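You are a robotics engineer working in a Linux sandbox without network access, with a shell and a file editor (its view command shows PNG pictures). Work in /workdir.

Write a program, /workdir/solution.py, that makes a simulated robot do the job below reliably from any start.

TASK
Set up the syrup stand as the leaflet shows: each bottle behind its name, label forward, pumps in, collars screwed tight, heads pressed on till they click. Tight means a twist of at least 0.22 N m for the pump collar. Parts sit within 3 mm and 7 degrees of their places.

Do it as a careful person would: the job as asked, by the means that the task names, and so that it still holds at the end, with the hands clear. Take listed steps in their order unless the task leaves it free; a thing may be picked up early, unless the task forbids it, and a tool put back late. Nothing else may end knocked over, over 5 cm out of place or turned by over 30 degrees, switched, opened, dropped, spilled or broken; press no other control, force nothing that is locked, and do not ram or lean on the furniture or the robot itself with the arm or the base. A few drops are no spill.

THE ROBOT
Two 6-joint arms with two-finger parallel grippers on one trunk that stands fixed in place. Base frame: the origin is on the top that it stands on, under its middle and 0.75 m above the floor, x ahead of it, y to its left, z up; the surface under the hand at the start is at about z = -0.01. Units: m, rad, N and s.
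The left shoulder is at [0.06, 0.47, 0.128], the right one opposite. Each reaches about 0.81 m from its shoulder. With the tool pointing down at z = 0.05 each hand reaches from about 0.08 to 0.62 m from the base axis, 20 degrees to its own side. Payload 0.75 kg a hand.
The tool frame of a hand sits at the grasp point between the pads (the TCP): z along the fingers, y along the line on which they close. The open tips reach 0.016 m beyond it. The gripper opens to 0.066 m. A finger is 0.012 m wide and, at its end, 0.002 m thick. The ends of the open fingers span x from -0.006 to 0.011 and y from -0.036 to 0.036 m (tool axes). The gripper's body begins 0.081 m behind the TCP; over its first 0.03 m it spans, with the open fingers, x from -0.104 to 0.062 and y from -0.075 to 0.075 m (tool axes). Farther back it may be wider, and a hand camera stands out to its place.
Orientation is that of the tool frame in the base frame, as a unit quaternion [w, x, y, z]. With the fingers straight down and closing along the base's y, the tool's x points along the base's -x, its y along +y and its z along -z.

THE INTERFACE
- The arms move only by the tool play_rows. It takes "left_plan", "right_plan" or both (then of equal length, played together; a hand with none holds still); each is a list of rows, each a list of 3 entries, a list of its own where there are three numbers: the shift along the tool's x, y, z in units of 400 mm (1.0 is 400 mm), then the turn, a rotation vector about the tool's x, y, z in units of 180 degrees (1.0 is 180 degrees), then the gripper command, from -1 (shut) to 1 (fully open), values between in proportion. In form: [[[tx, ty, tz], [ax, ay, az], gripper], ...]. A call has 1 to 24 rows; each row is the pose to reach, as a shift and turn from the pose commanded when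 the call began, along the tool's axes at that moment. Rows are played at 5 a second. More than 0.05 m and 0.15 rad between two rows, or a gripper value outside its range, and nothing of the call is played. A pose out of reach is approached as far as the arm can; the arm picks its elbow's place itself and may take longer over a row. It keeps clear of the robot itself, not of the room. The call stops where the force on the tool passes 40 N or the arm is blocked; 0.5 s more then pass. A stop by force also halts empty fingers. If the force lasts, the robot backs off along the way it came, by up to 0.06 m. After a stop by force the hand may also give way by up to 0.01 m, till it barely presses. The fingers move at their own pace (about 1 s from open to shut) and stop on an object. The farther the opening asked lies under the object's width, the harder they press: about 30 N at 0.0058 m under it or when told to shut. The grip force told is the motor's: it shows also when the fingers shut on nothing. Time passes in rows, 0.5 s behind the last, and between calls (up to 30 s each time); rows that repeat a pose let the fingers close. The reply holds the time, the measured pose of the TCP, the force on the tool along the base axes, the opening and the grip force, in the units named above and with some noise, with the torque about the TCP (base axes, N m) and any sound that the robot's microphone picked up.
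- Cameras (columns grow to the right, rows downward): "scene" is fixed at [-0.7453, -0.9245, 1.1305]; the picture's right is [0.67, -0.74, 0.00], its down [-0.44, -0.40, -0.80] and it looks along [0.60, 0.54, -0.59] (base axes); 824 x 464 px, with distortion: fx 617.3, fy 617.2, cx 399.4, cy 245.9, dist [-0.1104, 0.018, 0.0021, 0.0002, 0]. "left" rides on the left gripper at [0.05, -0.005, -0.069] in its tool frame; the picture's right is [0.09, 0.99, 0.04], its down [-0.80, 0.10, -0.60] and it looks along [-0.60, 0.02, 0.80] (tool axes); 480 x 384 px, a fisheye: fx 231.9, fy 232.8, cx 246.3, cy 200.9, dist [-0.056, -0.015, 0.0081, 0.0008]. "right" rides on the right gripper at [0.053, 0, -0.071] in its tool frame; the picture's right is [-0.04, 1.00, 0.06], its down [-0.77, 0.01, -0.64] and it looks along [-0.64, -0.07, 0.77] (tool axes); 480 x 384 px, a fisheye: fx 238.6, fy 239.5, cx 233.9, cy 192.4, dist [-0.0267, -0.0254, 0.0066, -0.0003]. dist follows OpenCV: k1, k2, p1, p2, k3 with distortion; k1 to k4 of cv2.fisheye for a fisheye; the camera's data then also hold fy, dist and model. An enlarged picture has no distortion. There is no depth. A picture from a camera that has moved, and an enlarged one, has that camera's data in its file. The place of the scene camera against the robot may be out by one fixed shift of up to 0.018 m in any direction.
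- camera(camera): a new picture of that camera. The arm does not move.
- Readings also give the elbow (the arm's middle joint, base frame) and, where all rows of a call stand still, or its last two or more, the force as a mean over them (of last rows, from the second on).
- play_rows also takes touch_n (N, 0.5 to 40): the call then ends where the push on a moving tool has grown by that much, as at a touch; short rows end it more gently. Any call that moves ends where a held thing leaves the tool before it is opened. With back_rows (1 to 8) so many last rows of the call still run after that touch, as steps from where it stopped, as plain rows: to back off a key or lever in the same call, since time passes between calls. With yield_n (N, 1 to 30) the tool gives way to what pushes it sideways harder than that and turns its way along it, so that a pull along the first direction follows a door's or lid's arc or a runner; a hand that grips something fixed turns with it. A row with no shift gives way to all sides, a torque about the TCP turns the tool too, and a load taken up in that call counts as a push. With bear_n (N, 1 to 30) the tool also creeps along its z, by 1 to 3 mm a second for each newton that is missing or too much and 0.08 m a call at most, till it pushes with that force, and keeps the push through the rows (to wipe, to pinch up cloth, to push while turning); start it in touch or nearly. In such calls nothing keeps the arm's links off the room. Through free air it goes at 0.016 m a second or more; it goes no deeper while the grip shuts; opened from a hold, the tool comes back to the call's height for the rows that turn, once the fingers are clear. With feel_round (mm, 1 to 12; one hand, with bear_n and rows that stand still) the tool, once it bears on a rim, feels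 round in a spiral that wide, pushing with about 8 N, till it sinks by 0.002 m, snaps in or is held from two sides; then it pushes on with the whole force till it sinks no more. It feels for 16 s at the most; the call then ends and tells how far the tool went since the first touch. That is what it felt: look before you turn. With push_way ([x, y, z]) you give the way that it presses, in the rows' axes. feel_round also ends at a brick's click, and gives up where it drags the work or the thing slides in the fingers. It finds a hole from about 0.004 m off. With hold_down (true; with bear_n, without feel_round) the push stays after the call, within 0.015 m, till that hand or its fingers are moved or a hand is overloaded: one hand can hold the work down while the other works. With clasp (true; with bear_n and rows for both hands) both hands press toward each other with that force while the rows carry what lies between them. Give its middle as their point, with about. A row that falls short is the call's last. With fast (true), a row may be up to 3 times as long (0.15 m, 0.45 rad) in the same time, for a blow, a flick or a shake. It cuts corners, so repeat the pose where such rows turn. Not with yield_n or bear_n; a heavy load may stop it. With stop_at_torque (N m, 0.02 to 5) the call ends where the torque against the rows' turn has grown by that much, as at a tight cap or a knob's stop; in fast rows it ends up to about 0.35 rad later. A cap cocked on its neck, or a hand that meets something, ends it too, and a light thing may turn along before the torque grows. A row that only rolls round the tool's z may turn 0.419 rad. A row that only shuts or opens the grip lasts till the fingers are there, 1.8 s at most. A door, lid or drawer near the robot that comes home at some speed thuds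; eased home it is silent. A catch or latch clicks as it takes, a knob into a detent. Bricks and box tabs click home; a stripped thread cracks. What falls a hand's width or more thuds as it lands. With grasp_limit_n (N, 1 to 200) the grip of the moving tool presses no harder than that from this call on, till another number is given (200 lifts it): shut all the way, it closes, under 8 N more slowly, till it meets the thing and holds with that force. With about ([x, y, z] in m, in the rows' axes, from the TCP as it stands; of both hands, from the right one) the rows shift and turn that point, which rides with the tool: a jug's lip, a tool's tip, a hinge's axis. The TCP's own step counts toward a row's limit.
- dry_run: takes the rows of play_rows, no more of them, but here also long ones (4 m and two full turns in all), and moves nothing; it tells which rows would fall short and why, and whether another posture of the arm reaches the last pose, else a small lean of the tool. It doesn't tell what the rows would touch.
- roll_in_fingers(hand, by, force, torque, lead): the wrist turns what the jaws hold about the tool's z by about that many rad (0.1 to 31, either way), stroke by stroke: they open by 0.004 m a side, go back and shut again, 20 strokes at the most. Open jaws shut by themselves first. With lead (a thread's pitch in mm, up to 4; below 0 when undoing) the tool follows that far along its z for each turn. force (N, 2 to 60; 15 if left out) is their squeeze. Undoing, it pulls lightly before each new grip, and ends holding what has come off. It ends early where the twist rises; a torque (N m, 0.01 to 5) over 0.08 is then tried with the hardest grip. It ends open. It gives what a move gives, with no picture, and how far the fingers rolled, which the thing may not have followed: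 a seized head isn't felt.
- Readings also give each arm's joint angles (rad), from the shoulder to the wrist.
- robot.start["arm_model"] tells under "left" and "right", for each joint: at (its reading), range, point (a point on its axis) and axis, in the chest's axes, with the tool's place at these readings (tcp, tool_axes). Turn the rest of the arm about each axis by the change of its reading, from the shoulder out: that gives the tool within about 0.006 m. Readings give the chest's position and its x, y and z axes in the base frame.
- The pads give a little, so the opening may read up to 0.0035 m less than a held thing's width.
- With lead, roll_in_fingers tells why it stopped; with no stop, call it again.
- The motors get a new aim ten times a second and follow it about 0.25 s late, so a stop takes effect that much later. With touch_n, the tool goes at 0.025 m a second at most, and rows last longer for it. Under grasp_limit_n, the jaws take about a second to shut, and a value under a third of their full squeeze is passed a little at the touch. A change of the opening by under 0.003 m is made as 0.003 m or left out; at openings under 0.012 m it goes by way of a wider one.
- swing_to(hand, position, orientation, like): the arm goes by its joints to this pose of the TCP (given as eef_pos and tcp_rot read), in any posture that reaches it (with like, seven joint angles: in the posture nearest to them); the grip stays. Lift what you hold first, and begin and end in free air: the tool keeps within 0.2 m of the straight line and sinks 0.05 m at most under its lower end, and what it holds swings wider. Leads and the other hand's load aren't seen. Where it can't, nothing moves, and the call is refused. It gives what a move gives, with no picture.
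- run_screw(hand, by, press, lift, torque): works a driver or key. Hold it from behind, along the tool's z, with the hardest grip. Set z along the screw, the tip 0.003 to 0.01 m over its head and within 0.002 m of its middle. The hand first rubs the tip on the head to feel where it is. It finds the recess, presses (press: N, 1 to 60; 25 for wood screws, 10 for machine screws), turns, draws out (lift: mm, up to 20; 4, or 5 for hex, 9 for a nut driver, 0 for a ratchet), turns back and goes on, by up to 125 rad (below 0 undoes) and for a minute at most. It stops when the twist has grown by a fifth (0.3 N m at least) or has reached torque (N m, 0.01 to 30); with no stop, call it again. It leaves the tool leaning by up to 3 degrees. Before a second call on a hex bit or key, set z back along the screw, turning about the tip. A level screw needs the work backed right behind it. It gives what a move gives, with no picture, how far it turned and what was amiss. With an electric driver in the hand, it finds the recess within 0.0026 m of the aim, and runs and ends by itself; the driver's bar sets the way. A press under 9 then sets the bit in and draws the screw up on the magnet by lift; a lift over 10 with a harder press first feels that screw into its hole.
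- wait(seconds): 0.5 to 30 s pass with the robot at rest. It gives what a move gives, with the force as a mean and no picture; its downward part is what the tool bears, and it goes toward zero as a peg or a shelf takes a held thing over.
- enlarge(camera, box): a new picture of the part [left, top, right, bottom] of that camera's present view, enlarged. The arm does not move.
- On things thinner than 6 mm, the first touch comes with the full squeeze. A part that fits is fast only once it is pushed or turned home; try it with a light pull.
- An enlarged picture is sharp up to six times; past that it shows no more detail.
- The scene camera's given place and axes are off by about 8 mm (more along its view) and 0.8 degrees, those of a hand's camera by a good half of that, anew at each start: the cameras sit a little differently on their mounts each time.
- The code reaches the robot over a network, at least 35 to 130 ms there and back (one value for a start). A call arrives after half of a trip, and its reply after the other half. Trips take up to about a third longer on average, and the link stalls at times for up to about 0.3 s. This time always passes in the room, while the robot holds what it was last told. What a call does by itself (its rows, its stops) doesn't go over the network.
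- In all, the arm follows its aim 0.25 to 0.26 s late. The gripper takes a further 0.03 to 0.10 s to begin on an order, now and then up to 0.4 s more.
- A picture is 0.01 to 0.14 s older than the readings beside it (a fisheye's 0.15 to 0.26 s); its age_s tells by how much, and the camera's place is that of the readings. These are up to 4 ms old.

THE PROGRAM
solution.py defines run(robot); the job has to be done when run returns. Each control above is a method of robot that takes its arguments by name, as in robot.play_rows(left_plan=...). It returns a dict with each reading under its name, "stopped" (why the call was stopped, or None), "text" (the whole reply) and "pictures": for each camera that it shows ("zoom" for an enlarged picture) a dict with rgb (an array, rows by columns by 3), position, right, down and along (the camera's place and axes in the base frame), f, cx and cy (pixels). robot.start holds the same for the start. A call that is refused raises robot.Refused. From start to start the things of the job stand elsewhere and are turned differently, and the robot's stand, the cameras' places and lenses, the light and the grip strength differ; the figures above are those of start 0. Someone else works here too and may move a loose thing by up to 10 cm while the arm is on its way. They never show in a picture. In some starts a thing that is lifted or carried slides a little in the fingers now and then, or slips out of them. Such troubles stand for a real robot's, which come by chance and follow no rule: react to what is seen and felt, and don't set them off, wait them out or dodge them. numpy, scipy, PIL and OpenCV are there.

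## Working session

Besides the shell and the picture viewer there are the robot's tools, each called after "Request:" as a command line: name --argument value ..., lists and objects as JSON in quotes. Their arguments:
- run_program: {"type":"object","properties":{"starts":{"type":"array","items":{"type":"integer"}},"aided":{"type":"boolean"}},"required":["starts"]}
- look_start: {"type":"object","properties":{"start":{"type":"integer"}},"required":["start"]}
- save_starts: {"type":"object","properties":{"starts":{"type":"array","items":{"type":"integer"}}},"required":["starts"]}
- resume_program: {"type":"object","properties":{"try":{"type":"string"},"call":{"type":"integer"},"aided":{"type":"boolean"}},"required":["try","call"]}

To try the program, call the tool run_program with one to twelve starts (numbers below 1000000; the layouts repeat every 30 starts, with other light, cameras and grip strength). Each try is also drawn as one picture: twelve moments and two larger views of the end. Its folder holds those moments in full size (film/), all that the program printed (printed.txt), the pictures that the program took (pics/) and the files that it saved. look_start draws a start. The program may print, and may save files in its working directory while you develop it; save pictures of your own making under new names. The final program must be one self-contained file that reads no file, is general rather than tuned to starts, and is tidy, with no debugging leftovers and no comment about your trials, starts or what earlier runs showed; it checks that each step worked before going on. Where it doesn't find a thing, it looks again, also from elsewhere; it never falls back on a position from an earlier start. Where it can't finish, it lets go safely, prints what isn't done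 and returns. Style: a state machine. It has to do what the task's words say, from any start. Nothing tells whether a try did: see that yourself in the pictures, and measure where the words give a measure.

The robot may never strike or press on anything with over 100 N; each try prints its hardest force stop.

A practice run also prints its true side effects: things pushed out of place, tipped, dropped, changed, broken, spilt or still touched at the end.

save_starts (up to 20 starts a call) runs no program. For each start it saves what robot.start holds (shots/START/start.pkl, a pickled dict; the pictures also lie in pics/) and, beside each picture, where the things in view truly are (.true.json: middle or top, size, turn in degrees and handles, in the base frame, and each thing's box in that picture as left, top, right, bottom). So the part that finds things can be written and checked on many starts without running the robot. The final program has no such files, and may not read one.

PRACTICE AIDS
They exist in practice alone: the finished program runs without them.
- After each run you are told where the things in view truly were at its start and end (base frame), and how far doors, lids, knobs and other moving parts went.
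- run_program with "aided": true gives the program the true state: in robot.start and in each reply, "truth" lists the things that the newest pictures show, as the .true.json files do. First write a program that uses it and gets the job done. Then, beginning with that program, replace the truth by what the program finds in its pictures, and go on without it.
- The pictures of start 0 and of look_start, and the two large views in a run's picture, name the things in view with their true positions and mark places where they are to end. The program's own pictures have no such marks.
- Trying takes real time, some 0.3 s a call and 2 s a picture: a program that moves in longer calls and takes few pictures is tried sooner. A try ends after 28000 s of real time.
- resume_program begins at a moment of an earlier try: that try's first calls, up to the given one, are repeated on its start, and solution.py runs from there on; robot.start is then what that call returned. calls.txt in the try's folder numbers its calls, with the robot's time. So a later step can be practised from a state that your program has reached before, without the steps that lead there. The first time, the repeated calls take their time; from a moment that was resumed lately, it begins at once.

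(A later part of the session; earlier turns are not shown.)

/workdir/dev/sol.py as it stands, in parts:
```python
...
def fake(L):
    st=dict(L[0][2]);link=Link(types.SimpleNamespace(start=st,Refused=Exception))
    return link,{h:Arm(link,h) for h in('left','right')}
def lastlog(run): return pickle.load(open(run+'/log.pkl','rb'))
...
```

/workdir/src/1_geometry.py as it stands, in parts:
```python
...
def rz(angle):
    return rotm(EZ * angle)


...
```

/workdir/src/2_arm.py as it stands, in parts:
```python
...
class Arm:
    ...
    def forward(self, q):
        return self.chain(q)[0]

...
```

```bash
cd /workdir && cat src/8_handling.py dev/hooks.py dev/exp6.py dev/resume.py
```

```text
# ------------------------------------------------------------ planning grips

PINCH = np.array([0.0035, 0, 0.010])
ALL_ROUND = range(0, 360, 15)
# height and width where the pads meet it; headings and pitches of the tool (degrees, the best pitch first);
# straight way up that the hand needs where it is taken and where it is fitted
Handle = collections.namedtuple("Handle", "height width headings pitches rise_from rise_to")
HANDLES = {
    "bottle": Handle(0.058, 2 * BOTTLE_HALF, (0, 90, 180, 270), (15, 25, 5, 35, 45), 0.08, 0.036),
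    "pump": Handle(0.115, 0.0151, ALL_ROUND, (20, 30, 10, 40, 50, 58, 66), 0.115, 0.115),
    "collar": Handle(0.009, 2 * COLLAR_RADIUS, ALL_ROUND, (10, 20, 0, 30), 0.04, 0.065),
    "head": Handle(0.011, 2 * HEAD_RADIUS, (60, 75, 90, 105, 120, 240, 255, 270, 285, 300), (10, 20, 0, 30), 0.04, 0.04),
}
Move = collections.namedtuple("Move", "merit arm thing hold target")


class GripPlanner:
    """Finds how a thing is best held so that it can be both taken and set down."""

    def __init__(self, world, arms, thing, slot=None):
        self.world, self.arms, self.thing, self.handle = world, arms, thing, HANDLES[thing.kind]
        mates = [other for other in world.things if other is thing or slot is not None and other.slot == slot]
        self.obstacles = {arm: Obstacles(world, arm, mates) for arm in arms}
        self.hand = hand_points(open_gap(world, thing))
        self.known = {}

    def hold(self, azimuth, pitch):
        """The tool's pose in the thing's frame."""
        R = tool_rot(azimuth * DEG, pitch * DEG)
        return Pose(self.world.scale * self.handle.height * EZ - R @ PINCH, R)

    def merit(self, arm, tool, rise):
        """From 0 to 1, how easily and freely the tool comes straight down to a pose; below 0 if it can't."""
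        key = (arm.name, rise, *np.round(np.r_[tool.p, tool.R[:, 0], tool.R[:, 2]], 3))
            merit = min(arm.ease(tool), arm.ease(tool.raised(rise)) + 0.02, 0.3) / 0.27 - 0.1
            if merit > 0:
                room = min(self.obstacles[arm].clearance(tool.raised(height), self.hand) for height in (0, rise / 2, rise))
                merit = min(merit, (room - 3 * MM) / 0.012) if tool(self.hand)[:, 2].min() > self.world.table - 4 * MM else -1
            self.known[key] = merit

    def best(self, source, target, rise):
        """The best move from one pose to another, or None. A round thing may end turned."""
        turns = ALL_ROUND if self.thing.kind in ROUND else [0]
        targets, best = [target @ Pose(R=rz(turn * DEG)) for turn in turns], None
        for (rank, pitch), arm, azimuth in itertools.product(enumerate(self.handle.pitches), self.arms, self.handle.headings):
            hold, most = self.hold(azimuth, pitch), 1 - 0.08 * rank
            if best and best.merit >= most:
                break
            taking = self.merit(arm, source @ hold, self.handle.rise_from)
            for end in targets if taking > 0 else []:
                setting = self.merit(arm, end @ hold, rise)
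                merit = most * (min(taking, setting) + taking * setting) / 2
                if setting > 0 and (not best or merit > best.merit):
                    best = Move(merit, arm, self.thing, hold, end)
        return best

    def relay(self, target):
        """The best first move to a free place of the table from which the target can be reached, or None."""
        world, best = self.world, None
        places = np.array([(x, y, world.table + 0.01) for x in np.arange(0.1, 0.36, 0.02) for y in np.arange(-0.24, 0.25, 0.02)])
        room = np.minimum(self.obstacles[self.arms[0]].distance(places), 0.075) - 0.03 * abs(places[:, 1] - target.p[1] / 2)
        for _ in range(8):
            place = places[room.argmax()]
            if room.max() < 0.045 or best and best.merit > 0.8:
                break
            room[norm(places - place, axis=1) < 0.05] = 0
            for yaw in [0] if self.thing.kind in ROUND else range(0, 360, 30):
                stop = Pose([*place[:2], world.table], rz(yaw * DEG))
                second = self.best(stop, target, self.handle.rise_to)
                first = second and self.best(self.thing.pose, stop, self.handle.rise_from)
                if first and (not best or first.merit * second.merit > best.merit):
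                    best = first._replace(merit=first.merit * second.merit)
        return best


def open_gap(world, thing):
    return min(world.scale * HANDLES[thing.kind].width + 0.018, FULL_GAP)


# ------------------------------------------------------------------ handling


class Lost(Trouble):
    """A thing isn't where it was thought to be."""

    def __init__(self, thing, how):
        super().__init__(f"the {thing} {how}")
        self.thing = thing


def take(world, move):
    """Grips a thing, lifts it a little and sees how it sits in the fingers."""
    arm, thing, handle = move.arm, move.thing, HANDLES[move.thing.kind]
    above = world.points(thing.kind)[:, 2].max() - world.scale * handle.height + 0.022
    arm.grip(FULL_GAP)
    travel(world, arm, (thing.pose @ move.hold).raised(above))
    if not measure(world, thing, [close_view(world, arm, thing, 0.014)], 0.012):
        raise Lost(thing, "is not where it was")
    tool = thing.pose @ move.hold
    arm.opening = open_gap(world, thing)
    arm.move(tool.raised(above - 0.008))
    arm.settle(tool.raised(above - 0.008), PINCH, 1.5 * MM)
    arm.move(tool.raised(5 * MM), 0.008)
    arm.settle(tool, PINCH, 0.6 * MM)
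    arm.grip(0)
    arm.held, arm.in_hand = thing, move.hold.inv()
    check_hold(world, arm)
    arm.move(arm.pose().raised(handle.rise_from if thing.kind == "pump" else 0.02), 0.008)
    check_hold(world, arm)


def check_hold(world, arm):
    """Measures how the held thing sits in the fingers."""
    thing, handle = arm.held, HANDLES[arm.held.kind]
    if arm.gap() < 0.2 * handle.width:
        arm.held = None
        raise Lost(thing, "is not in the fingers")
    view = close_view(world, arm, thing, 0.006)
    outline = pump_outline if thing.kind == "pump" else world.outline(thing)
    spread = np.r_[[3 * MM] * 3, [2 * DEG] * 2, 1e-4 if thing.kind in ROUND else 3 * DEG]
    fit = Fit(outline, world.scale, [view], view.tool @ arm.in_hand, spread, 2 * MM)
    if fit.match > 0.4:
        arm.in_hand = view.tool.inv() @ fit.pose


def let_go(world, arm):
    """Opens the fingers and draws them up from the thing."""
    thing, handle = arm.held, HANDLES[arm.held.kind]
    tool = arm.pose()
    thing.pose, arm.held = tool @ arm.in_hand, None
    arm.grip(open_gap(world, thing))
    above = world.points(thing.kind)[:, 2].max() - world.scale * handle.height + 0.022
    arm.move(arm.drawn_in(tool.raised(above)), 0.01)


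def set_down(world, arm, target):
    """Stands the held thing on the table."""
    travel(world, arm, target.raised(0.015) @ arm.in_hand.inv())
    check_hold(world, arm)
    arm.lower(target.raised(-0.01) @ arm.in_hand.inv(), arm.in_hand.p, 3 * MM)
    let_go(world, arm)


def fit_bottle(world, arm, slot):
    """Stands the held bottle in its pocket."""
    rim = world.scale * POCKET_DEPTH
    travel(world, arm, world.pocket(slot).raised(rim + 0.014) @ arm.in_hand.inv())
    check_hold(world, arm)
    if not measure(world, world.stand, [close_view(world, arm, world.stand, 0.005)], 0.008, 4 * DEG):
        raise Lost(world.stand, "is not where it was")
    goal, foot = world.pocket(slot) @ arm.in_hand.inv(), arm.in_hand.p
    arm.settle(goal.raised(rim + 4 * MM), foot, 0.3 * MM)
    left = arm.lower(goal.raised(-0.012), foot) - 0.012
    if left > 0.01:
        raise Trouble("the bottle doesn't go in")
    arm.held.slot = slot
    let_go(world, arm)



import pickle, time
LOG=[]
_OUT=open('out.txt','w')
np.set_printoptions(precision=2,suppress=True,linewidth=200)
def pr(*a): print(f'[{len(LOG)-1}]',*a,file=_OUT,flush=True)
def _strip(r):
    r=dict(r); r['pictures']={k:{a:b for a,b in v.items() if a!='rgb'} for k,v in r['pictures'].items()}; return r
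_init,_call=Link.__init__,Link.call
def _i(self,robot): _init(self,robot); LOG.append(('start',{},_strip(robot.start)))
def _c(self,control,**kw):
    r=_call(self,control,**kw); LOG.append((control,kw,_strip(r)))
    extra=[l for l in r['text'].split('\n') if not l.startswith(('left_','right_','time_s','chest','right joints','left joints','taken')) and 'times; it has' not in l]
    if extra or r['stopped']: pr('  TEXT',control,r['stopped'],extra)
    return r
Link.__init__,Link.call=_i,_c
def savelog(): pickle.dump(LOG,open('log.pkl','wb'))
U6=np.repeat([1e3,1/DEG],3)
def truth(word,near=None):
    for l in LOG[::-1]:
        T=[t for t in l[2].get('truth') or [] if word in t['name']]
        if T: return min(T,key=lambda t:0 if near is None else norm(np.subtract(t['centre'],near)))
def tr(thing):
    t=truth({'pump':'syrup pump','bottle':thing.flavour}.get(thing.kind,thing.kind),thing.pose.p)
    return (t['centre'],t['yaw'],t.get('foot_top_z')) if t else None
FITS=[]
_fit=Fit.__init__
def _f(self,*a,**k): _fit(self,*a,**k); FITS.append(self)
Fit.__init__=_f
_measure=measure
def measure(world,thing,views,*a,**k):
    b=thing.pose;r=_measure(world,thing,views,*a,**k);f=FITS[-1]
    pr('measure',thing,r,round(f.match,2),f.support,'d',b.to(f.pose)*U6,'at',f.pose.p*1e3,round(f.pose.yaw/DEG,1),tr(thing));return r
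_ch=check_hold
def check_hold(world,arm,*a,**k):
    b=arm.in_hand;t=arm.held;pr('gap',arm.gap(),arm.reading('grasp_force'));r=_ch(world,arm,*a,**k);f=FITS[-1]
    h=world.scale*HANDLES[t.kind].height*EZ
    pr('hold',t,round(f.match,2),f.support,'d',b.to(arm.in_hand)*U6,'pinch',arm.in_hand(h)*1e3,tr(t));return r
_nudge=Arm.nudge
VERB=[1]
def _n(self,goal,point):
    _nudge(self,goal,point)
    if VERB[0]: pr('   nudge off',self.off(goal,point)*U6,'z',round(self.pose()(point)[2]*1e3,1),'F',self.reading('contact_force'))
Arm.nudge=_n
_lc=label_contrasts
def label_contrasts(*a):
    r=_lc(*a);pr('label',{k:round(float(v),2) for k,v in r.items()});return r
_P=lambda P:None if P is None else (P.p,P.R)
CHECK={}
def checkpoint(world,arms,name):
    n=len(LOG)-1+BASE[0]
    CHECK[n]=dict(scale=world.scale,order=world.order,things=[(t.kind,_P(t.pose),t.flavour,t.slot) for t in world.things],start={k:v for k,v in LOG[0][2].items() if k!='truth'},read=_strip(arms[0].link.readings),
      arms=[dict(errors=a.errors,band=a.band,aim=_P(a.aim),opening=a.opening,held=world.things.index(a.held) if a.held else None,in_hand=_P(a.in_hand)) for a in arms])
    pickle.dump(CHECK,open('check.pkl','wb'));pr('CHECKPOINT',n,name,round(time.process_time()),arms[0].link.readings['time_s'])
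    pickle.dump(dict(survey=[i for i,l in enumerate(LOG) if l[0]=='camera'][2:24],errors={a.name:a.errors for a in arms},stand=_P(world.stand.pose),scale=world.scale),open('calib.pkl','wb'))
BASE=[0];RESUME=None
def begin(robot):
    world=World()
    if RESUME is None:
        link=Link(robot);return link,[Arm(link,h) for h in('left','right')],world
    BASE[0],c=RESUME
    st=dict(c['start']);st['pictures']={k:dict(v,rgb=np.zeros((384,480,3),np.uint8)) for k,v in st['pictures'].items()}
    class R:
        start=st
        def __getattr__(s,k): return getattr(robot,k)
    link=Link(R());arms=[Arm(link,h) for h in('left','right')];link.readings=robot.start if 'time_s' in robot.start else c['read']
    world.scale,world.order=c['scale'],c['order']
    for kind,P,f,slot in c['things']:
        t=Thing(kind,Pose(*P),f);t.slot=slot;world.things.append(t)
    world.stand=world.things[0]
    for a,d in zip(arms,c['arms']):
        a.errors,a.band,a.aim,a.opening=d['errors'],d['band'],Pose(*d['aim']),d['opening']
        if d['held'] is not None: a.held,a.in_hand=world.things[d['held']],Pose(*d['in_hand'])
    return link,arms,world

def run(robot):
    link,arms,world=begin(robot)
    try:
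        if not world.stand:
            for a in arms: park(world,a)
            Calibration(world,arms).run();checkpoint(world,arms,'calibrated')
            survey(world,arms,SURVEY);pr([str(t) for t in world.things]);checkpoint(world,arms,'surveyed')
        for slot in (2,1,0):
            while not world.fitted('bottle',slot):
                b=[t for t in world.loose('bottle') if t.flavour==world.order[slot]][0]
                g=GripPlanner(world,arms,b);m=g.best(b.pose,world.pocket(slot),g.handle.rise_to);direct=bool(m)
                m=m or g.relay(world.pocket(slot))
                pr('MOVE',b,direct,m.merit,m.arm.name,tool_angles((b.pose@m.hold).R)/DEG,m.target.p)
                make_room(world,arms,m.arm);take(world,m)
                if direct: fit_bottle(world,m.arm,slot)
                else: set_down(world,m.arm,m.target)
                measure(world,b,[close_view(world,m.arm,b,.008)],.006);pr('rel',world.pocket(slot).to(b.pose)*U6)
                checkpoint(world,arms,'bottle')
    except Trouble as e: pr('TROUBLE',e);print(e)
    finally: savelog()
"""resume.py RUN CALL: appends the checkpoint to solution.py"""
import sys,pickle,base64
c=pickle.load(open(sys.argv[1]+'/check.pkl','rb'));n=int(sys.argv[2])
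open('/workdir/solution.py','a').write(f"\nimport base64\nRESUME=pickle.loads(base64.b64decode({base64.b64encode(pickle.dumps((n,c[n])))!r}))\n")
```

```bash
cd /workdir && cat dev/exp7.py tmp/j1.py tmp/j4.py; cat src/5_spotting.py; cat sq; ls runs; nproc; free -g
```

```text
def run(robot):
    link,arms,world=begin(robot);VERB[0]=0
    try:
        slot=1;b=[t for t in world.loose('bottle') if t.flavour==world.order[slot]][0]
        g=GripPlanner(world,arms,b);m=g.best(b.pose,world.pocket(slot),g.handle.rise_to);a=m.arm
        take(world,m);travel(world,a,world.pocket(1).raised(.06)@a.in_hand.inv())
        R=[]
        def rec(tag): R.append((tag,a.inverse(a.aim),a.joints(),a.reading('joint angles')))
        rec('a')
        home=a.pose().raised(.03);rng=np.random.default_rng(0)
        for load in (1,0):
            if not load:
                park(world,a);a=arms[1];home=Pose(world.pocket(1).p+.14*EZ,tool_rot(.6,10*DEG));travel(world,a,home)
            def go(j,ds):
                q=a.inverse(a.aim);a.send([a.forward(q+np.eye(6)[j]*d*1e-3) for d in ds])
            a.move(home)
            m=[]
            for s in(1,-1):
                q=a.inverse(a.aim);a.send([a.forward(q+s*.03*e*np.array([1,0,1,1,1,1])*np.array([1,1,-1,1,1,1])) for e in eased(5)]);m.append(a.inverse(a.aim)-a.joints())
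            mid=np.mean(m,0);pr('bands',np.array(m)*1e3)
            def centre():
                q=a.joints()+mid;q[1]=a.inverse(a.aim)[1];a.send([a.forward(q)]*2);rec('x')
            for j in (0,2,3,4):
                centre()
                for s in(-1,1):
                    go(j,s*20*eased(4));rec('x')
                    for d in(1,1,1,1,1,1,2,2,2,3,3,5,5): go(j,[s*d]);rec(('step',load,j,s))
                for i in range(8):
                    d=rng.uniform(-2,2);go(j,[-15,-30,-30,*(-30+(30+d)*eased(4))]);rec(('back',load,j))
            a.move(home.raised(.03));a.move(home.raised(.01),.004);centre()
            for ds in([2],)*6+(4*eased(3),)*6: go(1,ds);rec(('step',load,1,1))
        pickle.dump(R,open('R.pkl','wb'))
    except Trouble as e: pr('TROUBLE',e);print(e)
    finally: savelog()
import sys; sys.path.insert(0,'dev')
from sol import *
def joints_log(run):
    L=lastlog(run);link,A=fake(L);out=[]
    for n,(c,kw,r) in enumerate(L):
        if c!='play_rows': continue
        h='left' if 'left_plan' in kw else 'right';a=A[h];q0=a.joints();a0=a.inverse(a.aim);t0=link.readings['time_s']
        aims=[a.aim@Pose(np.array(w[0])*.4,rotm(np.array(w[1])*np.pi)) for w in kw[h+'_plan']]
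        a.aim=aims[-1];link.readings=r
        out.append(dict(n=n,h=h,q0=q0,q=a.joints(),a0=a0,a=a.inverse(a.aim),rows=len(aims),dt=r['time_s']-t0,W=np.r_[a.reading('contact_force'),a.reading('ft_torque')],arm=a,path=[a.inverse(x) for x in aims]))
    return out
if __name__=='__main__':
    np.set_printoptions(precision=1,formatter={'float':lambda x:f'{x:5.1f}'})
    for d in joints_log(sys.argv[1]):
        if int(sys.argv[2])<=d['n']<=int(sys.argv[3]):
            a=d['arm'];tau=a.jacobian(d['q'],a.forward(d['q']).p).T@d['W']
            print(d['n'],' | '.join(f"{np.clip((d['a']-d['a0'])[j]*1e3,-99,99):.1f} {np.clip((d['q']-d['q0'])[j]*1e3,-99,99):.1f} {(d['a']-d['q'])[j]*1e3:.1f}" for j in (0,1,2,3,4)))
import sys,pickle,numpy as np
np.set_printoptions(precision=1,suppress=True,linewidth=200)
R=pickle.load(open(sys.argv[1]+'/R.pkl','rb'))
for t in dict.fromkeys(r[0] for r in R):
    if len(t)<2: continue
    I=[i for i,r in enumerate(R) if r[0]==t];j=t[2]
    dq=np.array([R[i][2]-R[i-1][2] for i in I])*1e3;l=np.array([R[i][1]-R[i][2] for i in I])*1e3
    print(*t,*(('dq',dq[:,j]) if t[0]=='step' else ()),'lead',l[:,j],'others',np.sqrt((dq**2).mean(0)))
# ------------------------------------------------------------------ spotting
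# Rough poses from colours, the likeliest first. Each is checked by a closer look before it is believed.


def spot_stand(view):
    """Poses of the stand, each with its order of names, from three plates in a row."""
    chart, height = Chart([view]), STAND_HEIGHT - 5 * MM
    blobs = []
    for flavour in FLAVOURS:
        mask = cv2.morphologyEx((chart.layer(flavour, height) > 0.4).astype(np.uint8), cv2.MORPH_CLOSE, np.ones((5, 5)))
        _, _, stats, middles = cv2.connectedComponentsWithStats(mask)
        blobs.append([(flavour, np.r_[chart.low + chart.cell * middle[::-1], height])
                      for stat, middle in zip(stats[1:], middles[1:]) if 90 < stat[4] < 600])
    for triple in itertools.product(*blobs):
        order, (left, middle, right) = zip(*sorted(triple, key=lambda blob: -blob[1][1]))
        size = norm(right - left) / (2 * PITCH)
        if 0.7 < size < 1.35 and norm((left + right) / 2 - middle) < 0.015:
            R = rz(heading(right - left))
            yield Pose((left + middle + right) / 3 - PLATE_Y * R[:, 1], R), order


def spot_bottles(chart, table, scale, flavour):
    surface = chart.layer(flavour, table + scale * SYRUP_TOP)
    score = chart.around(surface, 0.012, 0.022) - 0.5 * chart.around(surface, 0.032, 0.04)
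    return [Pose(np.r_[xy, table]) for _, xy in chart.peaks(score, 0.25, 0.05)]


def spot_collars(chart, table, scale):
    gold, light = (chart.layer(hue, table + scale * COLLAR_HEIGHT) for hue in ("gold", "light"))
    hole = soft(chart.around(light, 0, 0.005) / chart.around(light, 0.01, 0.015), 0.95, 0.7)
    score = hole * chart.around(gold, 0.01, 0.015) - chart.around(gold, 0.024, 0.03)
    return [Pose(np.r_[xy, table]) for _, xy in chart.peaks(score, 0.3)]


def turned_peaks(chart, table, yaws, scores, least, apart):
    """Poses at the peaks of scores that are given for each of some headings."""
    best = np.argmax(scores, axis=0)
    return [Pose(np.r_[xy, table], rz(yaws[best[tuple(np.rint((xy - chart.low) / chart.cell).astype(int))]]))
            for _, xy in chart.peaks(np.max(scores, axis=0), least, apart)]


def spot_heads(chart, table, scale):
    black = chart.layer("black", table + scale * COLLAR_HEIGHT)
    dark = soft(chart.layer("light", table + scale * COLLAR_HEIGHT), 1.0, 0.3)
    body = chart.around(black, 0, 0.009) - chart.around(black, 0.017, 0.022)
    yaws, scores = np.arange(0, 360, 6) * DEG, []
    for yaw in yaws:
        left, spout, right = (chart.along(dark, yaw, (x - 0.0025, x + 0.0025), (-0.035, -0.021)) for x in (-0.01, 0, 0.01))
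        scores.append(body * (0.3 + np.tanh(3 * (spout - np.maximum(left, right)))))
    return turned_peaks(chart, table, yaws, scores, 0.2, 0.025)


def spot_holders(chart, table, scale):
    """Poses of the holder: a bluish steel bar with the white flanges of three pumps on it."""
    steel = chart.layer("steel", table + scale * HOLDER_HEIGHT + 3 * MM)
    foot = soft(chart.around(chart.layer("grey", table + scale * COLLAR_HEIGHT), 0, 0.025), 0.3, 0.9)
    flange = foot * (chart.around(steel, 0.0145, 0.018) - chart.around(steel, 0, 0.01))
    yaws, cell = np.arange(-90, 90, 3) * DEG, np.array([-2, 2]) * MM
    scores = [np.min([chart.along(flange, yaw, slot * scale * HOLDER_PITCH + cell, cell) for slot in (-1, 0, 1)], axis=0)
              for yaw in yaws]
    return turned_peaks(chart, table, yaws, scores, 0.04, 0.03)


#!/bin/bash
# squeeze log lines
sed -E 's/ +/ /g; s/\[ /[/g; s/ \]/]/g; s/(^|[^0-9])0\./\1./g; s/np\.float64//g' | cut -c1-${1:-190}
002_start1
004_start8
005_start8
006_start16
006_start3
006_start9
007_start9
008_start16
009_start18
009_start20
009_start27
010_start20
010_start28
011_start25
011_start28
011_start4
012_start1
012_start12
012_start25
012_start7
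013_start0
013_start16
014_start0
015_start0
016_start0
017_start0
2
               total        used        free      shared  buff/cache   available
Mem:               3           0           3           0           0           3
Swap:              0           0           0
```

```bash
cd /workdir && tail -n 90 runs/013_start0/out.txt | ./sq 170; ls runs/013_start0; ls runs/013_start0/pics | tail -12
```

```text
[61] CHECKPOINT 61 calibrated 10 127.4
[109] measure vanilla bottle True .75 44 d [1.98 .33 -1.38 -.11 .07 42.29] at [171.98 132.33 -11.11] 42.3 ([.169, .133, .046], -138.0, [-.01, .103])
[109] label {2: 1.41}
[111] measure cherry bottle True .93 54 d [.38 1.63 1.25 -.31 -.07 13.3] at [426.38 295.63 -8.49] 13.3 ([.423, .297, .046], 12.0, [-.01, .103])
[111] label {2: -.07, 3: -.04}
[113] measure cherry bottle True .82 47 d [.26 -1.2 -1.34 .03 -.02 -.95] at [426.65 294.43 -9.83] 12.3 ([.423, .297, .046], 12.0, [-.01, .103])
[113] label {0: 1.24, 3: -.02}
[115] measure mint bottle True .86 49 d [2.41 -1.77 .67 -.19 -.11 -1.02] at [458.41 146.23 -9.07] -1.0 ([.455, .148, .046], -90.0, [-.01, .103])
[115] label {2: .0, 3: .99}
[117] measure collar True .88 61 d [.85 2.14 .18 .05 .19 -.] at [238.85 14.14 -9.56] -.0 ([.236, .015, -.002], -126.0, [-.01, .006])
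[119] measure collar True .81 56 d [-.21 -.02 .09 .06 .21 -.] at [251.79 107.98 -9.64] -.0 ([.248, .109, -.002], -18.0, [-.01, .006])
[121] measure collar True .81 56 d [1.03 .15 .42 .13 .09 .] at [317.03 174.15 -9.32] .0 ([.313, .175, -.002], -119.0, [-.01, .006])
[124] measure head True .94 77 d [-.51 -.34 -1.48 .02 .19 -2.01] at [167.49 -166.34 -11.22] -98.0 ([.152, -.163, .0], -98.0, [-.01, .01])
[126] measure head True .94 72 d [.87 .84 -.83 -.04 -.08 1.81] at [266.87 -213.16 -10.56] 151.8 ([.271, -.2, .0], 152.0, [-.01, .01])
[128] measure head True .93 77 d [-.3 .86 -.77 -.08 -.04 1.67] at [203.7 -115.14 -10.5] -100.3 ([.188, -.111, .0], -100.0, [-.01, .01])
[130] measure pump True .9 86 d [1.64 1.55 3.18 -.03 -.44 -.] at [336.75 -320.6 4.13] -33.0 ([.334, -.319, .071], -47.0, [.001, .142])
[131] measure pump True .88 82 d [.21 .64 3.63 .01 -.52 -.] at [378.21 -349.36 4.59] -33.0 ([.376, -.348, .071], 18.0, [.001, .142])
[132] measure pump True .93 91 d [-1.11 -.5 3.63 -.01 -.57 -.] at [419.77 -378.35 4.58] -33.0 ([.417, -.377, .071], -29.0, [.001, .142])
[132] ['stand', 'vanilla bottle', 'cherry bottle', 'mint bottle', 'collar', 'collar', 'collar', 'head', 'head', 'head', 'holder', 'pump', 'pump', 'pump']
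[132] CHECKPOINT 132 surveyed 19 226.6
[132] MOVE mint bottle True .5135312529210754 left [-91.06 45.19 .13] [.35 -.12 -.]
[136] measure mint bottle True .84 43 d [-.68 .25 -.44 -.22 .27 1.31] at [457.73 146.48 -9.51] -89.7 ([.455, .148, .046], -90.0, [-.01, .103])
[138] nudge off [-.66 1.08 -1.26 .2 -.26 -.35] z 118.5 F [-1.9 .8 -2.8]
[140] nudge off [.25 -.39 -.2 -.41 .19 .04] z 47.1 F [.8 .1 1.6]
[141] gap .0477 29.8
[142] hold mint bottle .87 47 d [.67 .27 1.65 .09 2.57 -.04] pinch [2.42 .36 13.48] ([.454, .148, .046], -90.0, [-.01, .103])
[143] gap .0477 29.9
[144] hold mint bottle .33 18 d [. . . . . .] pinch [2.42 .36 13.48] ([.451, .15, .058], -90.0, [.001, .115])
[145] gap .0477 29.8
[146] hold mint bottle .87 47 d [.18 .15 -.14 -.38 -.01 -.13] pinch [2.6 .35 13.34] ([.348, -.115, .084], -103.0, [.027, .141])
[147] measure stand True .96 103 d [-.72 .4 -.19 .29 -.12 -.12] at [358.81 -42.85 20.21] -102.4 ([.357, -.042, .005], -102.0, [-.01, .02])
[148] nudge off [.57 -.54 1.29 -.32 -.03 -.04] z 22.5 F [-3.2 3.7 -1.3]
[149] nudge off [1.06 1.65 -.2 .33 .01 .24] z 24.0 F [.4 -1.1 -1.5]
[150] nudge off [1.53 -.04 1.37 -.07 -.2 .21] z 22.4 F [6. -8.4 -3.5]
[151] nudge off [.45 -.89 2.26 -.35 -.19 -.15] z 21.5 F [2.2 -3. -4.3]
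[152] nudge off [-.88 .05 -.72 .1 .05 .11] z 24.5 F [-1. -.3 -7.]
[153] nudge off [-1.37 .11 -.38 . .04 -.2] z 24.2 F [6.6 -6.5 -5.]
[154] nudge off [1.95 -1.24 2.3 -.26 -.37 .3] z 21.5 F [2.2 -4.2 -5.5]
[155] nudge off [-.91 -.34 .64 -.16 .02 -.21] z 23.2 F [.2 -1.1 -5.6]
[156] nudge off [-.31 .29 -.97 .18 .22 .13] z 22.1 F [-1.5 2. -2.]
[157] nudge off [1. .04 -.61 -.15 -.14 -.24] z 20.8 F [-.9 3. -1.9]
[158] nudge off [1.02 -.27 .91 -.3 -.05 -.03] z 17.9 F [-3. 3.8 -1.3]
[159] nudge off [.22 .34 -.49 .12 -. .36] z 16.3 F [-2.9 2.7 -1.]
[160] nudge off [.1 .41 -.68 .04 -.1 .19] z 15.0 F [-2.6 4.7 -2.7]
[161] nudge off [-1.15 .66 -1.14 .11 .12 .01] z 14.2 F [.9 -.4 -1.]
[162] nudge off [-.95 -.62 1.62 -.04 .02 -.14] z 10.5 F [1.1 -2.3 -.6]
[163] nudge off [-1.19 -.27 -1.8 .06 .17 -.15] z 10.3 F [1.3 -.1 -1.]
[164] nudge off [.56 .29 -.08 .08 .17 -.13] z 8.4 F [1.6 -.2 -1.6]
[165] nudge off [.41 -.14 .6 -.08 .05 -.17] z 5.8 F [-2.9 3.5 -1.7]
[166] nudge off [.54 -.33 .99 -.09 -.24 -.04] z 2.8 F [-6.3 6.3 -1.8]
[167] nudge off [.02 .11 -1.92 .07 .16 .25] z 2.8 F [-1.5 3. -1.9]
[168] nudge off [-.76 .31 1.63 -.01 .11 .06] z -.9 F [-1.3 3.3 -1.2]
[169] nudge off [-1.3 .96 -1.99 .14 .32 -.08] z -.9 F [1.3 -1.1 .7]
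[170] nudge off [-.09 .19 -2. .25 -.06 .4] z -.9 F [-5.2 6.2 2.1]
[171] nudge off [-.14 .16 -2.02 .23 -.18 .27] z -.8 F [-.6 1.2 2.6]
[174] measure mint bottle True .81 39 d [-.75 .32 .39 -.42 .18 .01] at [350.17 -118.46 -.46] -102.7 ([.349, -.118, .056], -103.0, [-.001, .112])
[174] rel [-.61 .15 1.12 -.65 .36 -.26]
[174] CHECKPOINT 174 bottle 20 283.2
[174] MOVE cherry bottle True .8755655470413538 left [12.41 25.06 -.3] [.37 -.04 -.]
[178] measure cherry bottle True .88 59 d [.23 .22 .09 -.1 -.14 -.29] at [426.88 294.65 -9.74] 12.1 ([.423, .297, .046], 12.0, [-.01, .103])
[181] nudge off [.37 .7 -.14 .22 -.14 .07] z 46.8 F [.9 -1.5 2.6]
[182] nudge off [-.35 -.53 .9 -.04 -.08 .16] z 45.8 F [.1 -.1 1.]
[183] nudge off [.6 -1.86 -.48 -.27 -.23 -.11] z 47.1 F [1.6 -.6 -3.3]
[184] nudge off [-.53 .04 -.82 .16 .3 -.38] z 47.5 F [-1.6 2.4 1.1]
[185] gap .0477 29.7
[186] hold cherry bottle .9 37 d [.36 .08 .16 -.31 .04 -.02] pinch [3.83 -.19 10.18] ([.423, .296, .047], 12.0, [-.01, .103])
[187] gap .0477 30.0
[188] hold cherry bottle .95 37 d [-.86 .57 .65 -.59 -1.42 -.04] pinch [4.24 -.14 10.26] ([.424, .294, .068], 12.0, [.012, .125])
[190] gap .0477 30.2
[191] hold cherry bottle .95 39 d [1.24 -.81 -1.12 .25 1.57 -1.08] pinch [4.07 -.29 9.78] ([.366, -.041, .08], -102.0, [.022, .138])
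[192] measure stand True .91 104 d [.28 -.05 .07 -.06 -.2 .17] at [359.09 -42.9 20.28] -102.3 ([.357, -.042, .005], -102.0, [-.01, .02])
[193] nudge off [1.46 .28 3.97 -1.32 -.62 -.15] z 20.3 F [2.9 -3.4 -3.6]
[194] nudge off [-.51 -.31 6.27 -.85 -.6 .06] z 18.0 F [8.5 -10.7 -3.9]
[195] nudge off [-.92 -.63 .15 -.34 -.11 .12] z 24.2 F [9.4 -10.3 -3.1]
[196] nudge off [.54 -.26 .46 -.09 -.34 .19] z 23.9 F [8.4 -10.4 -3.7]
[197] nudge off [.45 -.11 .28 -.07 -.43 -.19] z 24.0 F [4.7 -5.4 -5.]
[198] nudge off [-1.15 -.51 .5 -.22 .27 .35] z 23.8 F [1.8 -1.6 -5.7]
[199] nudge off [-.31 -.28 .34 -.2 -.06 -.08] z 24.0 F [4.2 -7. -4.8]
[200] nudge off [.63 .47 -1.13 -.1 -.05 -.12] z 25.5 F [7.8 -8.5 -4.3]
[201] nudge off [-.27 .94 -.83 .08 .17 -.1] z 24.3 F [3.4 -4.4 -1.4]
[202] nudge off [.86 -.8 2.83 -.15 .02 .11] z 19.5 F [.2 -1. -2.4]
[203] nudge off [.53 -.86 .35 -.34 -.1 .15] z 17.1 F [-6.8 8.2 -3.9]
[204] nudge off [-.74 .19 -2.82 .18 -.33 -.24] z 17.9 F [-2.6 4. .6]
[205] nudge off [-.99 .36 -1.87 .29 -.25 -.46] z 17.8 F [1.8 -.3 8.5]
[206] nudge off [-.88 .09 -1.84 .1 -.04 -.28] z 17.6 F [-4.4 6.3 3.8]
[206] TROUBLE the bottle doesn't go in
calib.pkl
calls.txt
check.pkl
film
film.png
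log.pkl
out.txt
pics
printed.txt
solution.py
206_zoom.json
206_zoom.png
211_zoom.json
211_zoom.png
219_zoom.json
219_zoom.png
221_zoom.json
221_zoom.png
225_zoom.json
225_zoom.png
226_zoom.json
226_zoom.png
```

View /workdir/start0/pics/000_scene.png

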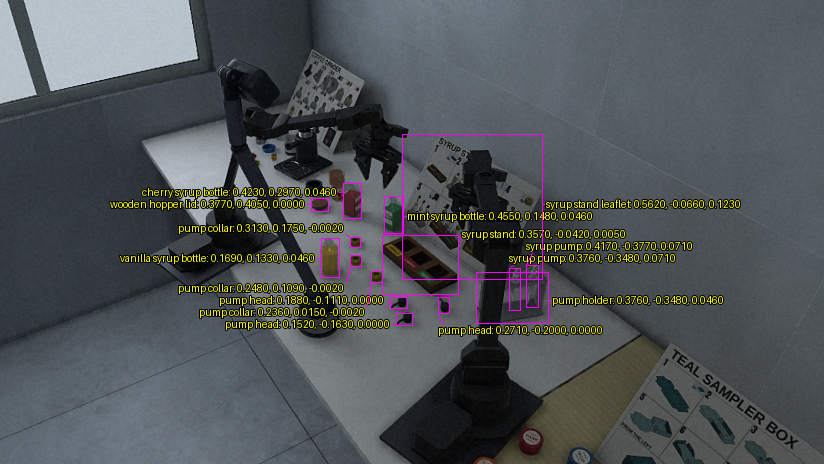

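```bash
cd /workdir && cat dev/sol.py && cat > tmp/j5.py <<'E'
import sys; sys.path.insert(0,'dev')
from sol import *
import pickle
np.set_printoptions(precision=1,formatter={'float':lambda x:f'{x:5.1f}'},linewidth=200)
L=lastlog('runs/013_start0');link,A=fake(L)
R=pickle.load(open('runs/017_start0/R.pkl','rb'))
for i in range(1,len(R)):
    t=R[i][0]
    if t[0]!='step' or t[2] not in (0,1): continue
    a=A['left' if t[1] else 'right']
    P0,P1=a.forward(R[i-1][2]),a.forward(R[i][2]);Z=rz(-R[i][2][0])
    print(*t[1:],'da',((R[i][1]-R[i-1][1])*1e3)[t[2]].round(1),'dq',(R[i][2]-R[i-1][2])*1e3,'lead',(R[i][1]-R[i][2])*1e3,'dx',Z@(P1.p-P0.p)*1e3)
E
./mk; python3 tmp/j5.py | cut -c1-150
```

```text
import sys,glob,pickle,json,types
sys.path[:0]=['/workdir/dev','/workdir/tmp']
from off import loadrun,loadpic,bright,save,grid,mont
for _f in sorted(glob.glob('/workdir/src/[0-9]*.py')): exec(compile(open(_f).read(),_f,'exec'))
np.set_printoptions(suppress=True,linewidth=220,precision=2)
U6=np.repeat([1e3,1/DEG],3)
def fake(L):
    st=dict(L[0][2]);link=Link(types.SimpleNamespace(start=st,Refused=Exception))
    return link,{h:Arm(link,h) for h in('left','right')}
def lastlog(run): return pickle.load(open(run+'/log.pkl','rb'))
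def mkview(link,A,p):
    link.readings=p['read']; return View(A[p['cam']],p)
def rectv(v,O,ex,ey,w,h,res,g=.01):
    a=np.arange(-w/2,w/2+1e-9,res);b=np.arange(h/2,-h/2-1e-9,-res)
    X=np.array(O)+a[None,:,None]*ex+b[:,None,None]*ey
    uv=v.pixels(X).astype(np.float32)
    im=bright(cv2.remap(v.rgb,uv[...,0],uv[...,1],cv2.INTER_CUBIC))
    return grid(im,w,h,res,g) if g else im
def sidev(v,O,w,h,res,g=.01):
    d=np.array(O)-v.camera.p; ex=unit(np.cross(d,EZ)); return rectv(v,O,ex,EZ,w,h,res,g)
def calibrated(run):
    L,P=loadrun(run);link,A=fake(L);c=pickle.load(open(run+'/calib.pkl','rb'))
    for h in A: A[h].errors=c['errors'][h]
    for p in P: p['view']=mkview(link,A,p);p['gap']=p['read'][p['cam']+'_finger_gap']
    notes={}
    for l in open(run+'/out.txt'):
        if l.startswith('['): notes.setdefault(int(l[1:l.index(']')]),l[l.index(']')+2:].strip())
    for p in P: p['note']=notes.get(p['n'],'')
    return L,P,link,A,c
def draw(v,E,z=1,col=(255,0,0),im=None):
    if im is None: im=cv2.resize(bright(v.rgb),None,fx=z,fy=z,interpolation=cv2.INTER_CUBIC)
    for u in v.pixels(E[:,:3]): cv2.circle(im,tuple((((u+.5)*z-.5)*8).round().astype(int).tolist()),8,col,-1,cv2.LINE_AA,3)
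    return im
1503 solution.py
1 0 -1 da -1.0 dq [  0.0   0.0   0.0   0.0   0.0   0.0] lead [ -3.3 -10.5  -6.4  -6.3 -12.3   4.2] dx [  0.0   0.0   0.0]
1 0 -1 da -1.0 dq [ -0.9  -0.1   0.1   0.2  -0.0  -0.2] lead [ -3.4 -10.4  -6.4  -6.6 -12.3   4.5] dx [ -0.1  -0.5  -0.0]
1 0 -1 da -1.0 dq [ -0.8  -0.3   0.3   0.1  -0.6  -1.7] lead [ -3.6 -10.2  -6.7  -6.6 -11.7   6.1] dx [  0.0  -0.4   0.1]
1 0 -1 da -1.0 dq [ -0.5   0.0   0.0  -0.6   0.3   0.2] lead [ -4.1 -10.2  -6.7  -6.0 -12.0   6.0] dx [ -0.1  -0.4  -0.0]
1 0 -1 da -1.0 dq [ -0.1   4.2 -10.6   0.3  11.0  -0.4] lead [ -5.0 -14.4   3.8  -6.3 -23.0   6.4] dx [ -0.4  -0.1   0.6]
1 0 -1 da -1.0 dq [ -2.2   0.2   0.6   0.3   0.3  -0.1] lead [ -3.8 -14.7   3.2  -6.5 -23.3   6.4] dx [ -0.3  -1.2  -0.4]
1 0 -1 da -2.0 dq [ -1.9   0.3  -0.6  -0.4  -0.7   0.2] lead [ -3.9 -14.9   3.8  -6.1 -22.6   6.2] dx [  0.1  -1.2   0.1]
1 0 -1 da -2.0 dq [ -2.0  -0.3   0.8   0.1  -0.2  -1.9] lead [ -3.9 -14.6   3.0  -6.2 -22.4   8.2] dx [ -0.2  -1.2  -0.1]
1 0 -1 da -2.0 dq [ -2.9  -0.3  -0.1   0.3  -5.8   0.6] lead [ -3.0 -14.3   3.2  -6.5 -16.6   7.5] dx [  1.0  -1.6   0.5]
1 0 -1 da -3.0 dq [ -1.6   0.1   2.0  -0.5   1.8   1.4] lead [ -4.4 -14.4   1.2  -6.0 -18.4   6.1] dx [ -0.8  -1.1  -0.8]
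1 0 -1 da -3.0 dq [ -3.9   0.2  -2.1   0.4   1.7   0.0] lead [ -3.5 -14.6   3.3  -6.3 -20.1   6.1] dx [ -0.2  -2.2   0.5]
1 0 -1 da -5.0 dq [ -6.9  -0.9   4.7   0.2  -5.8   2.0] lead [ -1.7 -13.7  -1.4  -6.5 -14.2   4.1] dx [ -0.0  -4.0  -0.8]
1 0 -1 da -5.0 dq [ -5.5   0.1   3.0  -0.2  -1.7   0.1] lead [ -1.2 -13.8  -4.4  -6.3 -12.5   3.9] dx [ -0.5  -3.3  -1.0]
1 0 1 da 1.0 dq [  0.1   0.0   0.2  -0.2  -0.8   1.5] lead [  2.1 -13.8  -9.7  -6.1  -8.9   2.1] dx [  0.1   0.0  -0.0]
1 0 1 da 1.0 dq [  1.8   0.3   0.5  -0.0   0.3   1.2] lead [  1.3 -14.1 -10.2  -6.1  -9.3   0.9] dx [ -0.0   1.1  -0.4]
1 0 1 da 1.0 dq [  0.0   0.0   0.0   0.0   0.0   0.0] lead [  2.3 -14.1 -10.2  -6.1  -9.3   0.9] dx [  0.0   0.0   0.0]
1 0 1 da 1.0 dq [  2.5   0.3   0.1   0.2  -0.3   1.9] lead [  0.8 -14.4 -10.2  -6.3  -8.9  -1.0] dx [  0.2   1.5  -0.2]
1 0 1 da 1.0 dq [  0.0  -0.0   0.0   0.0  -0.1  -3.3] lead [  1.8 -14.4 -10.3  -6.3  -8.8   2.3] dx [  0.0   0.0   0.0]
1 0 1 da 1.0 dq [  0.6   0.0  -0.1   0.2  -0.0   0.1] lead [  2.2 -14.4 -10.2  -6.5  -8.8   2.1] dx [  0.1   0.4  -0.0]
1 0 1 da 2.0 dq [  3.2   0.2  -0.0  -0.7   1.1  -1.9] lead [  1.0 -14.6 -10.2  -5.8  -9.9   4.1] dx [ -0.0   1.7  -0.1]
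1 0 1 da 2.0 dq [  0.7   0.0  -0.3   0.4   1.5   0.2] lead [  2.3 -14.6  -9.8  -6.3 -11.3   3.9] dx [ -0.2   0.5   0.0]
1 0 1 da 2.0 dq [  2.3  -0.2   0.2  -0.1   0.4   2.8] lead [  1.9 -14.3 -10.0  -6.1 -11.7   1.1] dx [  0.0   1.3   0.1]
1 0 1 da 3.0 dq [  3.3   0.1   0.1  -0.2   0.1  -2.8] lead [  1.7 -14.4 -10.1  -6.0 -11.8   3.9] dx [  0.2   1.9  -0.1]
1 0 1 da 3.0 dq [  3.6   0.7 -10.5   0.2   7.2   0.3] lead [  1.1 -15.1   0.3  -6.2 -18.9   3.7] dx [  0.5   2.1   2.8]
1 0 1 da 5.0 dq [  5.5  -0.3   1.4   0.2  -3.4   1.6] lead [  0.6 -14.8  -1.1  -6.5 -15.5   2.1] dx [  0.8   3.3  -0.1]
1 0 1 da 5.0 dq [  6.5   0.7  -1.6  -0.2   0.1   1.2] lead [ -0.9 -15.5   0.5  -6.3 -15.7   0.9] dx [  0.6   3.8   0.1]
1 1 1 da 2.0 dq [ -0.1   0.5  -1.2   0.5   0.6  -0.4] lead [ -0.1 -40.6  -5.9  -7.2 -17.3   6.2] dx [  0.1   0.0   0.0]
1 1 1 da 2.0 dq [ -0.5   0.1  -2.9  -0.0  -0.7   0.5] lead [  0.5 -38.7  -3.0  -7.1 -16.6   5.8] dx [  0.6  -0.3   1.0]
1 1 1 da 2.0 dq [  0.6  -0.2  -4.8  -0.3   2.5   0.2] lead [ -0.1 -36.4   1.8  -6.8 -19.1   5.6] dx [  0.3   0.3   1.7]
1 1 1 da 2.0 dq [ -0.1  -0.5   2.3   0.5  -5.8  -0.3] lead [  0.0 -34.0  -0.5  -7.2 -13.3   5.9] dx [  0.8   0.0  -0.3]
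1 1 1 da 2.0 dq [ -0.1   0.1   6.2  -0.2  -3.8   1.8] lead [  0.1 -32.1  -6.7  -7.0  -9.5   4.1] dx [ -0.2  -0.1  -2.0]
1 1 1 da 2.0 dq [  0.0  -0.1  -0.1  -0.0   0.0  -0.0] lead [  0.1 -30.0  -6.7  -7.0  -9.5   4.1] dx [ -0.0  -0.0   0.1]
1 1 1 da 4.0 dq [  0.1   0.5  -8.1   0.4  10.4  -1.3] lead [ -0.0 -26.5   1.4  -7.4 -20.0   5.4] dx [ -0.8   0.0   2.0]
1 1 1 da 4.0 dq [ -0.1   0.0   2.0  -0.1  -7.0  -0.4] lead [  0.1 -22.6  -0.6  -7.3 -13.0   5.9] dx [  1.0  -0.0  -0.4]
1 1 1 da 4.0 dq [  0.1   0.3  -0.3  -0.5   1.5  -0.1] lead [ -0.0 -18.9  -0.3  -6.7 -14.5   6.0] dx [ -0.2  -0.0  -0.1]
1 1 1 da 4.0 dq [  0.2  -0.5  -1.6  -0.0   4.8   2.0] lead [ -0.2 -14.3   1.4  -6.7 -19.3   4.0] dx [ -0.7   0.1   0.7]
1 1 1 da 4.0 dq [ -0.2   0.2   5.1   0.1  -4.1   0.4] lead [ -0.0 -10.5  -3.8  -6.8 -15.2   3.6] dx [ -0.0  -0.1  -1.7]
1 1 1 da 4.0 dq [  0.8   4.2  -0.4   0.4   1.7   1.3] lead [ -0.8 -10.7  -3.4  -7.2 -16.9   2.3] dx [ -0.2   0.5  -2.4]
0 0 -1 da -1.0 dq [ -0.4  -0.2   1.2  -0.7 -10.4   4.0] lead [ -4.0  -5.3  -2.9   1.0  -7.4   0.9] dx [  1.8  -0.4   0.1]
0 0 -1 da -1.0 dq [ -0.0   0.1   0.1   0.0  -0.1   0.0] lead [ -5.0  -5.5  -3.0   1.0  -7.4   0.9] dx [ -0.0   0.0  -0.1]
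0 0 -1 da -1.0 dq [ -3.6  -0.5   0.2   1.6   0.2  -0.5] lead [ -2.4  -5.0  -3.2  -0.7  -7.5   1.4] dx [ -0.1  -1.6   0.2]
0 0 -1 da -1.0 dq [  0.0   0.0   0.0   0.0   0.0   0.0] lead [ -3.4  -5.0  -3.2  -0.7  -7.5   1.4] dx [  0.0   0.0   0.0]
0 0 -1 da -1.0 dq [ -2.1  -0.0   0.3  -0.0   0.2  -0.0] lead [ -2.3  -4.9  -3.5  -0.7  -7.7   1.4] dx [ -0.1  -1.1  -0.1]
0 0 -1 da -1.0 dq [ -0.0   0.1  -0.1   0.2  -0.1  -1.5] lead [ -3.3  -5.0  -3.4  -0.9  -7.6   2.9] dx [  0.1   0.0   0.0]
0 0 -1 da -2.0 dq [ -1.2   0.3   1.1  -1.7  -0.8   3.0] lead [ -4.1  -5.3  -4.4   0.8  -6.8  -0.1] dx [ -0.1  -1.0  -0.5]
0 0 -1 da -2.0 dq [ -0.2   0.1   0.1  -0.1  -0.0  -0.0] lead [ -5.9  -5.5  -4.5   0.9  -6.7  -0.0] dx [ -0.0  -0.1  -0.1]
0 0 -1 da -2.0 dq [ -3.0  -0.2  -0.2   0.0   0.0  -0.1] lead [ -4.9  -5.3  -4.3   0.9  -6.8   0.1] dx [  0.0  -1.6   0.2]
0 0 -1 da -3.0 dq [ -3.3  -0.2   0.3  -0.0   0.2  -1.1] lead [ -4.6  -5.1  -4.6   0.9  -7.0   1.2] dx [ -0.1  -1.7  -0.0]
0 0 -1 da -3.0 dq [ -2.1   0.0   0.3  -1.3   0.1   1.4] lead [ -5.5  -5.1  -4.9   2.2  -7.1  -0.2] dx [ -0.1  -1.4  -0.1]
0 0 -1 da -5.0 dq [ -5.7   0.8  -1.9  -0.3  -0.1  -0.5] lead [ -4.7  -5.9  -2.9   2.5  -7.0   0.3] dx [  0.4  -3.1   0.2]
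0 0 -1 da -5.0 dq [-10.0  -0.3   0.7   3.5   0.6  -0.8] lead [  0.2  -5.5  -3.7  -1.0  -7.6   1.1] dx [ -0.3  -4.6  -0.1]
0 0 1 da 1.0 dq [  0.6  -0.0   0.0   0.0   0.0  -0.3] lead [  1.8  -5.4  -4.3   0.8  -6.7   0.1] dx [ -0.0   0.3  -0.0]
0 0 1 da 1.0 dq [  0.0   0.0   0.0   0.0   0.0   0.0] lead [  2.8  -5.4  -4.3   0.8  -6.7   0.1] dx [  0.0   0.0   0.0]
0 0 1 da 1.0 dq [  1.7  -0.2   0.3  -0.1   0.3  -0.0] lead [  2.1  -5.2  -4.6   0.9  -6.9   0.1] dx [ -0.1   0.9  -0.0]
0 0 1 da 1.0 dq [  1.9   0.2  -0.5  -0.9  -0.3   2.0] lead [  1.2  -5.4  -4.1   1.8  -6.6  -1.9] dx [  0.2   0.8   0.1]
0 0 1 da 1.0 dq [  0.0   0.0   0.0   0.0   0.0   0.0] lead [  2.2  -5.4  -4.1   1.8  -6.6  -1.9] dx [  0.0   0.0   0.0]
0 0 1 da 1.0 dq [  1.4  -0.1   0.4  -0.0   0.2   1.8] lead [  1.8  -5.3  -4.5   1.8  -6.8  -3.7] dx [ -0.1   0.7  -0.1]
0 0 1 da 2.0 dq [  3.3  -0.3  -0.0  -0.1   0.2  -1.7] lead [  0.5  -5.0  -4.4   1.9  -7.0  -2.0] dx [ -0.0   1.7   0.2]
0 0 1 da 2.0 dq [  1.9  -0.0   0.0  -1.9  -0.2   0.1] lead [  0.6  -5.0  -4.5   3.7  -6.7  -2.1] dx [  0.1   0.6   0.0]
0 0 1 da 2.0 dq [  4.9   0.4   0.1  -0.3  -0.2   5.0] lead [ -2.3  -5.4  -4.6   4.0  -6.6  -7.0] dx [  0.0   2.5  -0.3]
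0 0 1 da 3.0 dq [ -0.1  -0.1   0.1   3.3   0.1  -6.5] lead [  0.8  -5.4  -4.7   0.7  -6.7  -0.5] dx [ -0.0   0.6  -0.0]
0 0 1 da 3.0 dq [  0.6  -0.0   0.3   0.2   0.2   0.1] lead [  3.3  -5.3  -5.0   0.5  -6.8  -0.7] dx [ -0.1   0.3  -0.1]
0 0 1 da 5.0 dq [  8.6  -0.2   0.3  -1.5   1.6  -0.9] lead [ -0.3  -5.1  -5.3   2.0  -8.5   0.2] dx [ -0.3   4.2  -0.0]
0 0 1 da 5.0 dq [  1.1  -0.1  -0.3   3.1   1.6  -0.6] lead [  3.6  -5.0  -4.9  -1.2 -10.1   0.8] dx [ -0.2   1.2   0.1]
0 1 1 da 2.0 dq [  0.0   0.0   0.0   0.0   0.0   0.0] lead [ -0.8 -32.6  -3.0   0.2 -19.4  -2.1] dx [  0.0   0.0   0.0]
0 1 1 da 2.0 dq [ -0.2   0.1  -0.5   0.3  -0.6  -0.0] lead [ -0.6 -30.7  -2.6  -0.1 -18.8  -2.1] dx [  0.2  -0.0   0.1]
0 1 1 da 2.0 dq [  0.1   0.2  -0.2  -0.3  -1.3   0.0] lead [ -0.7 -28.9  -2.3   0.2 -17.5  -2.1] dx [  0.3   0.0   0.0]
0 1 1 da 2.0 dq [ -0.1  -0.3   0.4  -0.3  -5.3  -0.0] lead [ -0.6 -26.6  -2.7   0.5 -12.2  -2.1] dx [  1.0  -0.1   0.2]
0 1 1 da 2.0 dq [ -0.0  -0.2   0.3   0.4  -2.9   0.0] lead [ -0.6 -24.4  -3.0   0.0  -9.2  -2.1] dx [  0.5   0.1   0.1]
0 1 1 da 2.0 dq [ -0.1   0.1  -0.1  -0.0  -0.1  -0.0] lead [ -0.5 -22.5  -2.9   0.0  -9.2  -2.1] dx [  0.0  -0.1   0.0]
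0 1 1 da 4.0 dq [  0.1   0.1   0.0   1.0   5.4  -0.0] lead [ -0.6 -18.6  -2.9  -0.9 -14.5  -2.0] dx [ -1.1   0.2  -0.2]
0 1 1 da 4.0 dq [ -0.1  -0.1   0.3   0.0  -2.0  -0.0] lead [ -0.5 -14.5  -3.2  -0.9 -12.5  -2.0] dx [  0.3  -0.0   0.0]
0 1 1 da 4.0 dq [  0.1   0.0  -0.9  -1.2   3.6   0.1] lead [ -0.6 -10.5  -2.3   0.2 -16.1  -2.1] dx [ -0.5  -0.2   0.2]
0 1 1 da 4.0 dq [ -0.1  -0.2   0.2   0.0  -1.9  -0.0] lead [ -0.5  -6.3  -2.5   0.2 -14.2  -2.1] dx [  0.3  -0.0   0.1]
0 1 1 da 4.0 dq [ -0.1  -0.0   3.3  -0.2  -9.8   0.0] lead [ -0.4  -2.3  -5.8   0.4  -4.4  -2.1] dx [  1.2  -0.1  -0.8]
0 1 1 da 4.0 dq [  0.1   1.9   0.2   0.2   4.4   0.0] lead [ -0.5  -0.2  -6.0   0.2  -8.8  -2.1] dx [ -0.9   0.1  -1.2]
```

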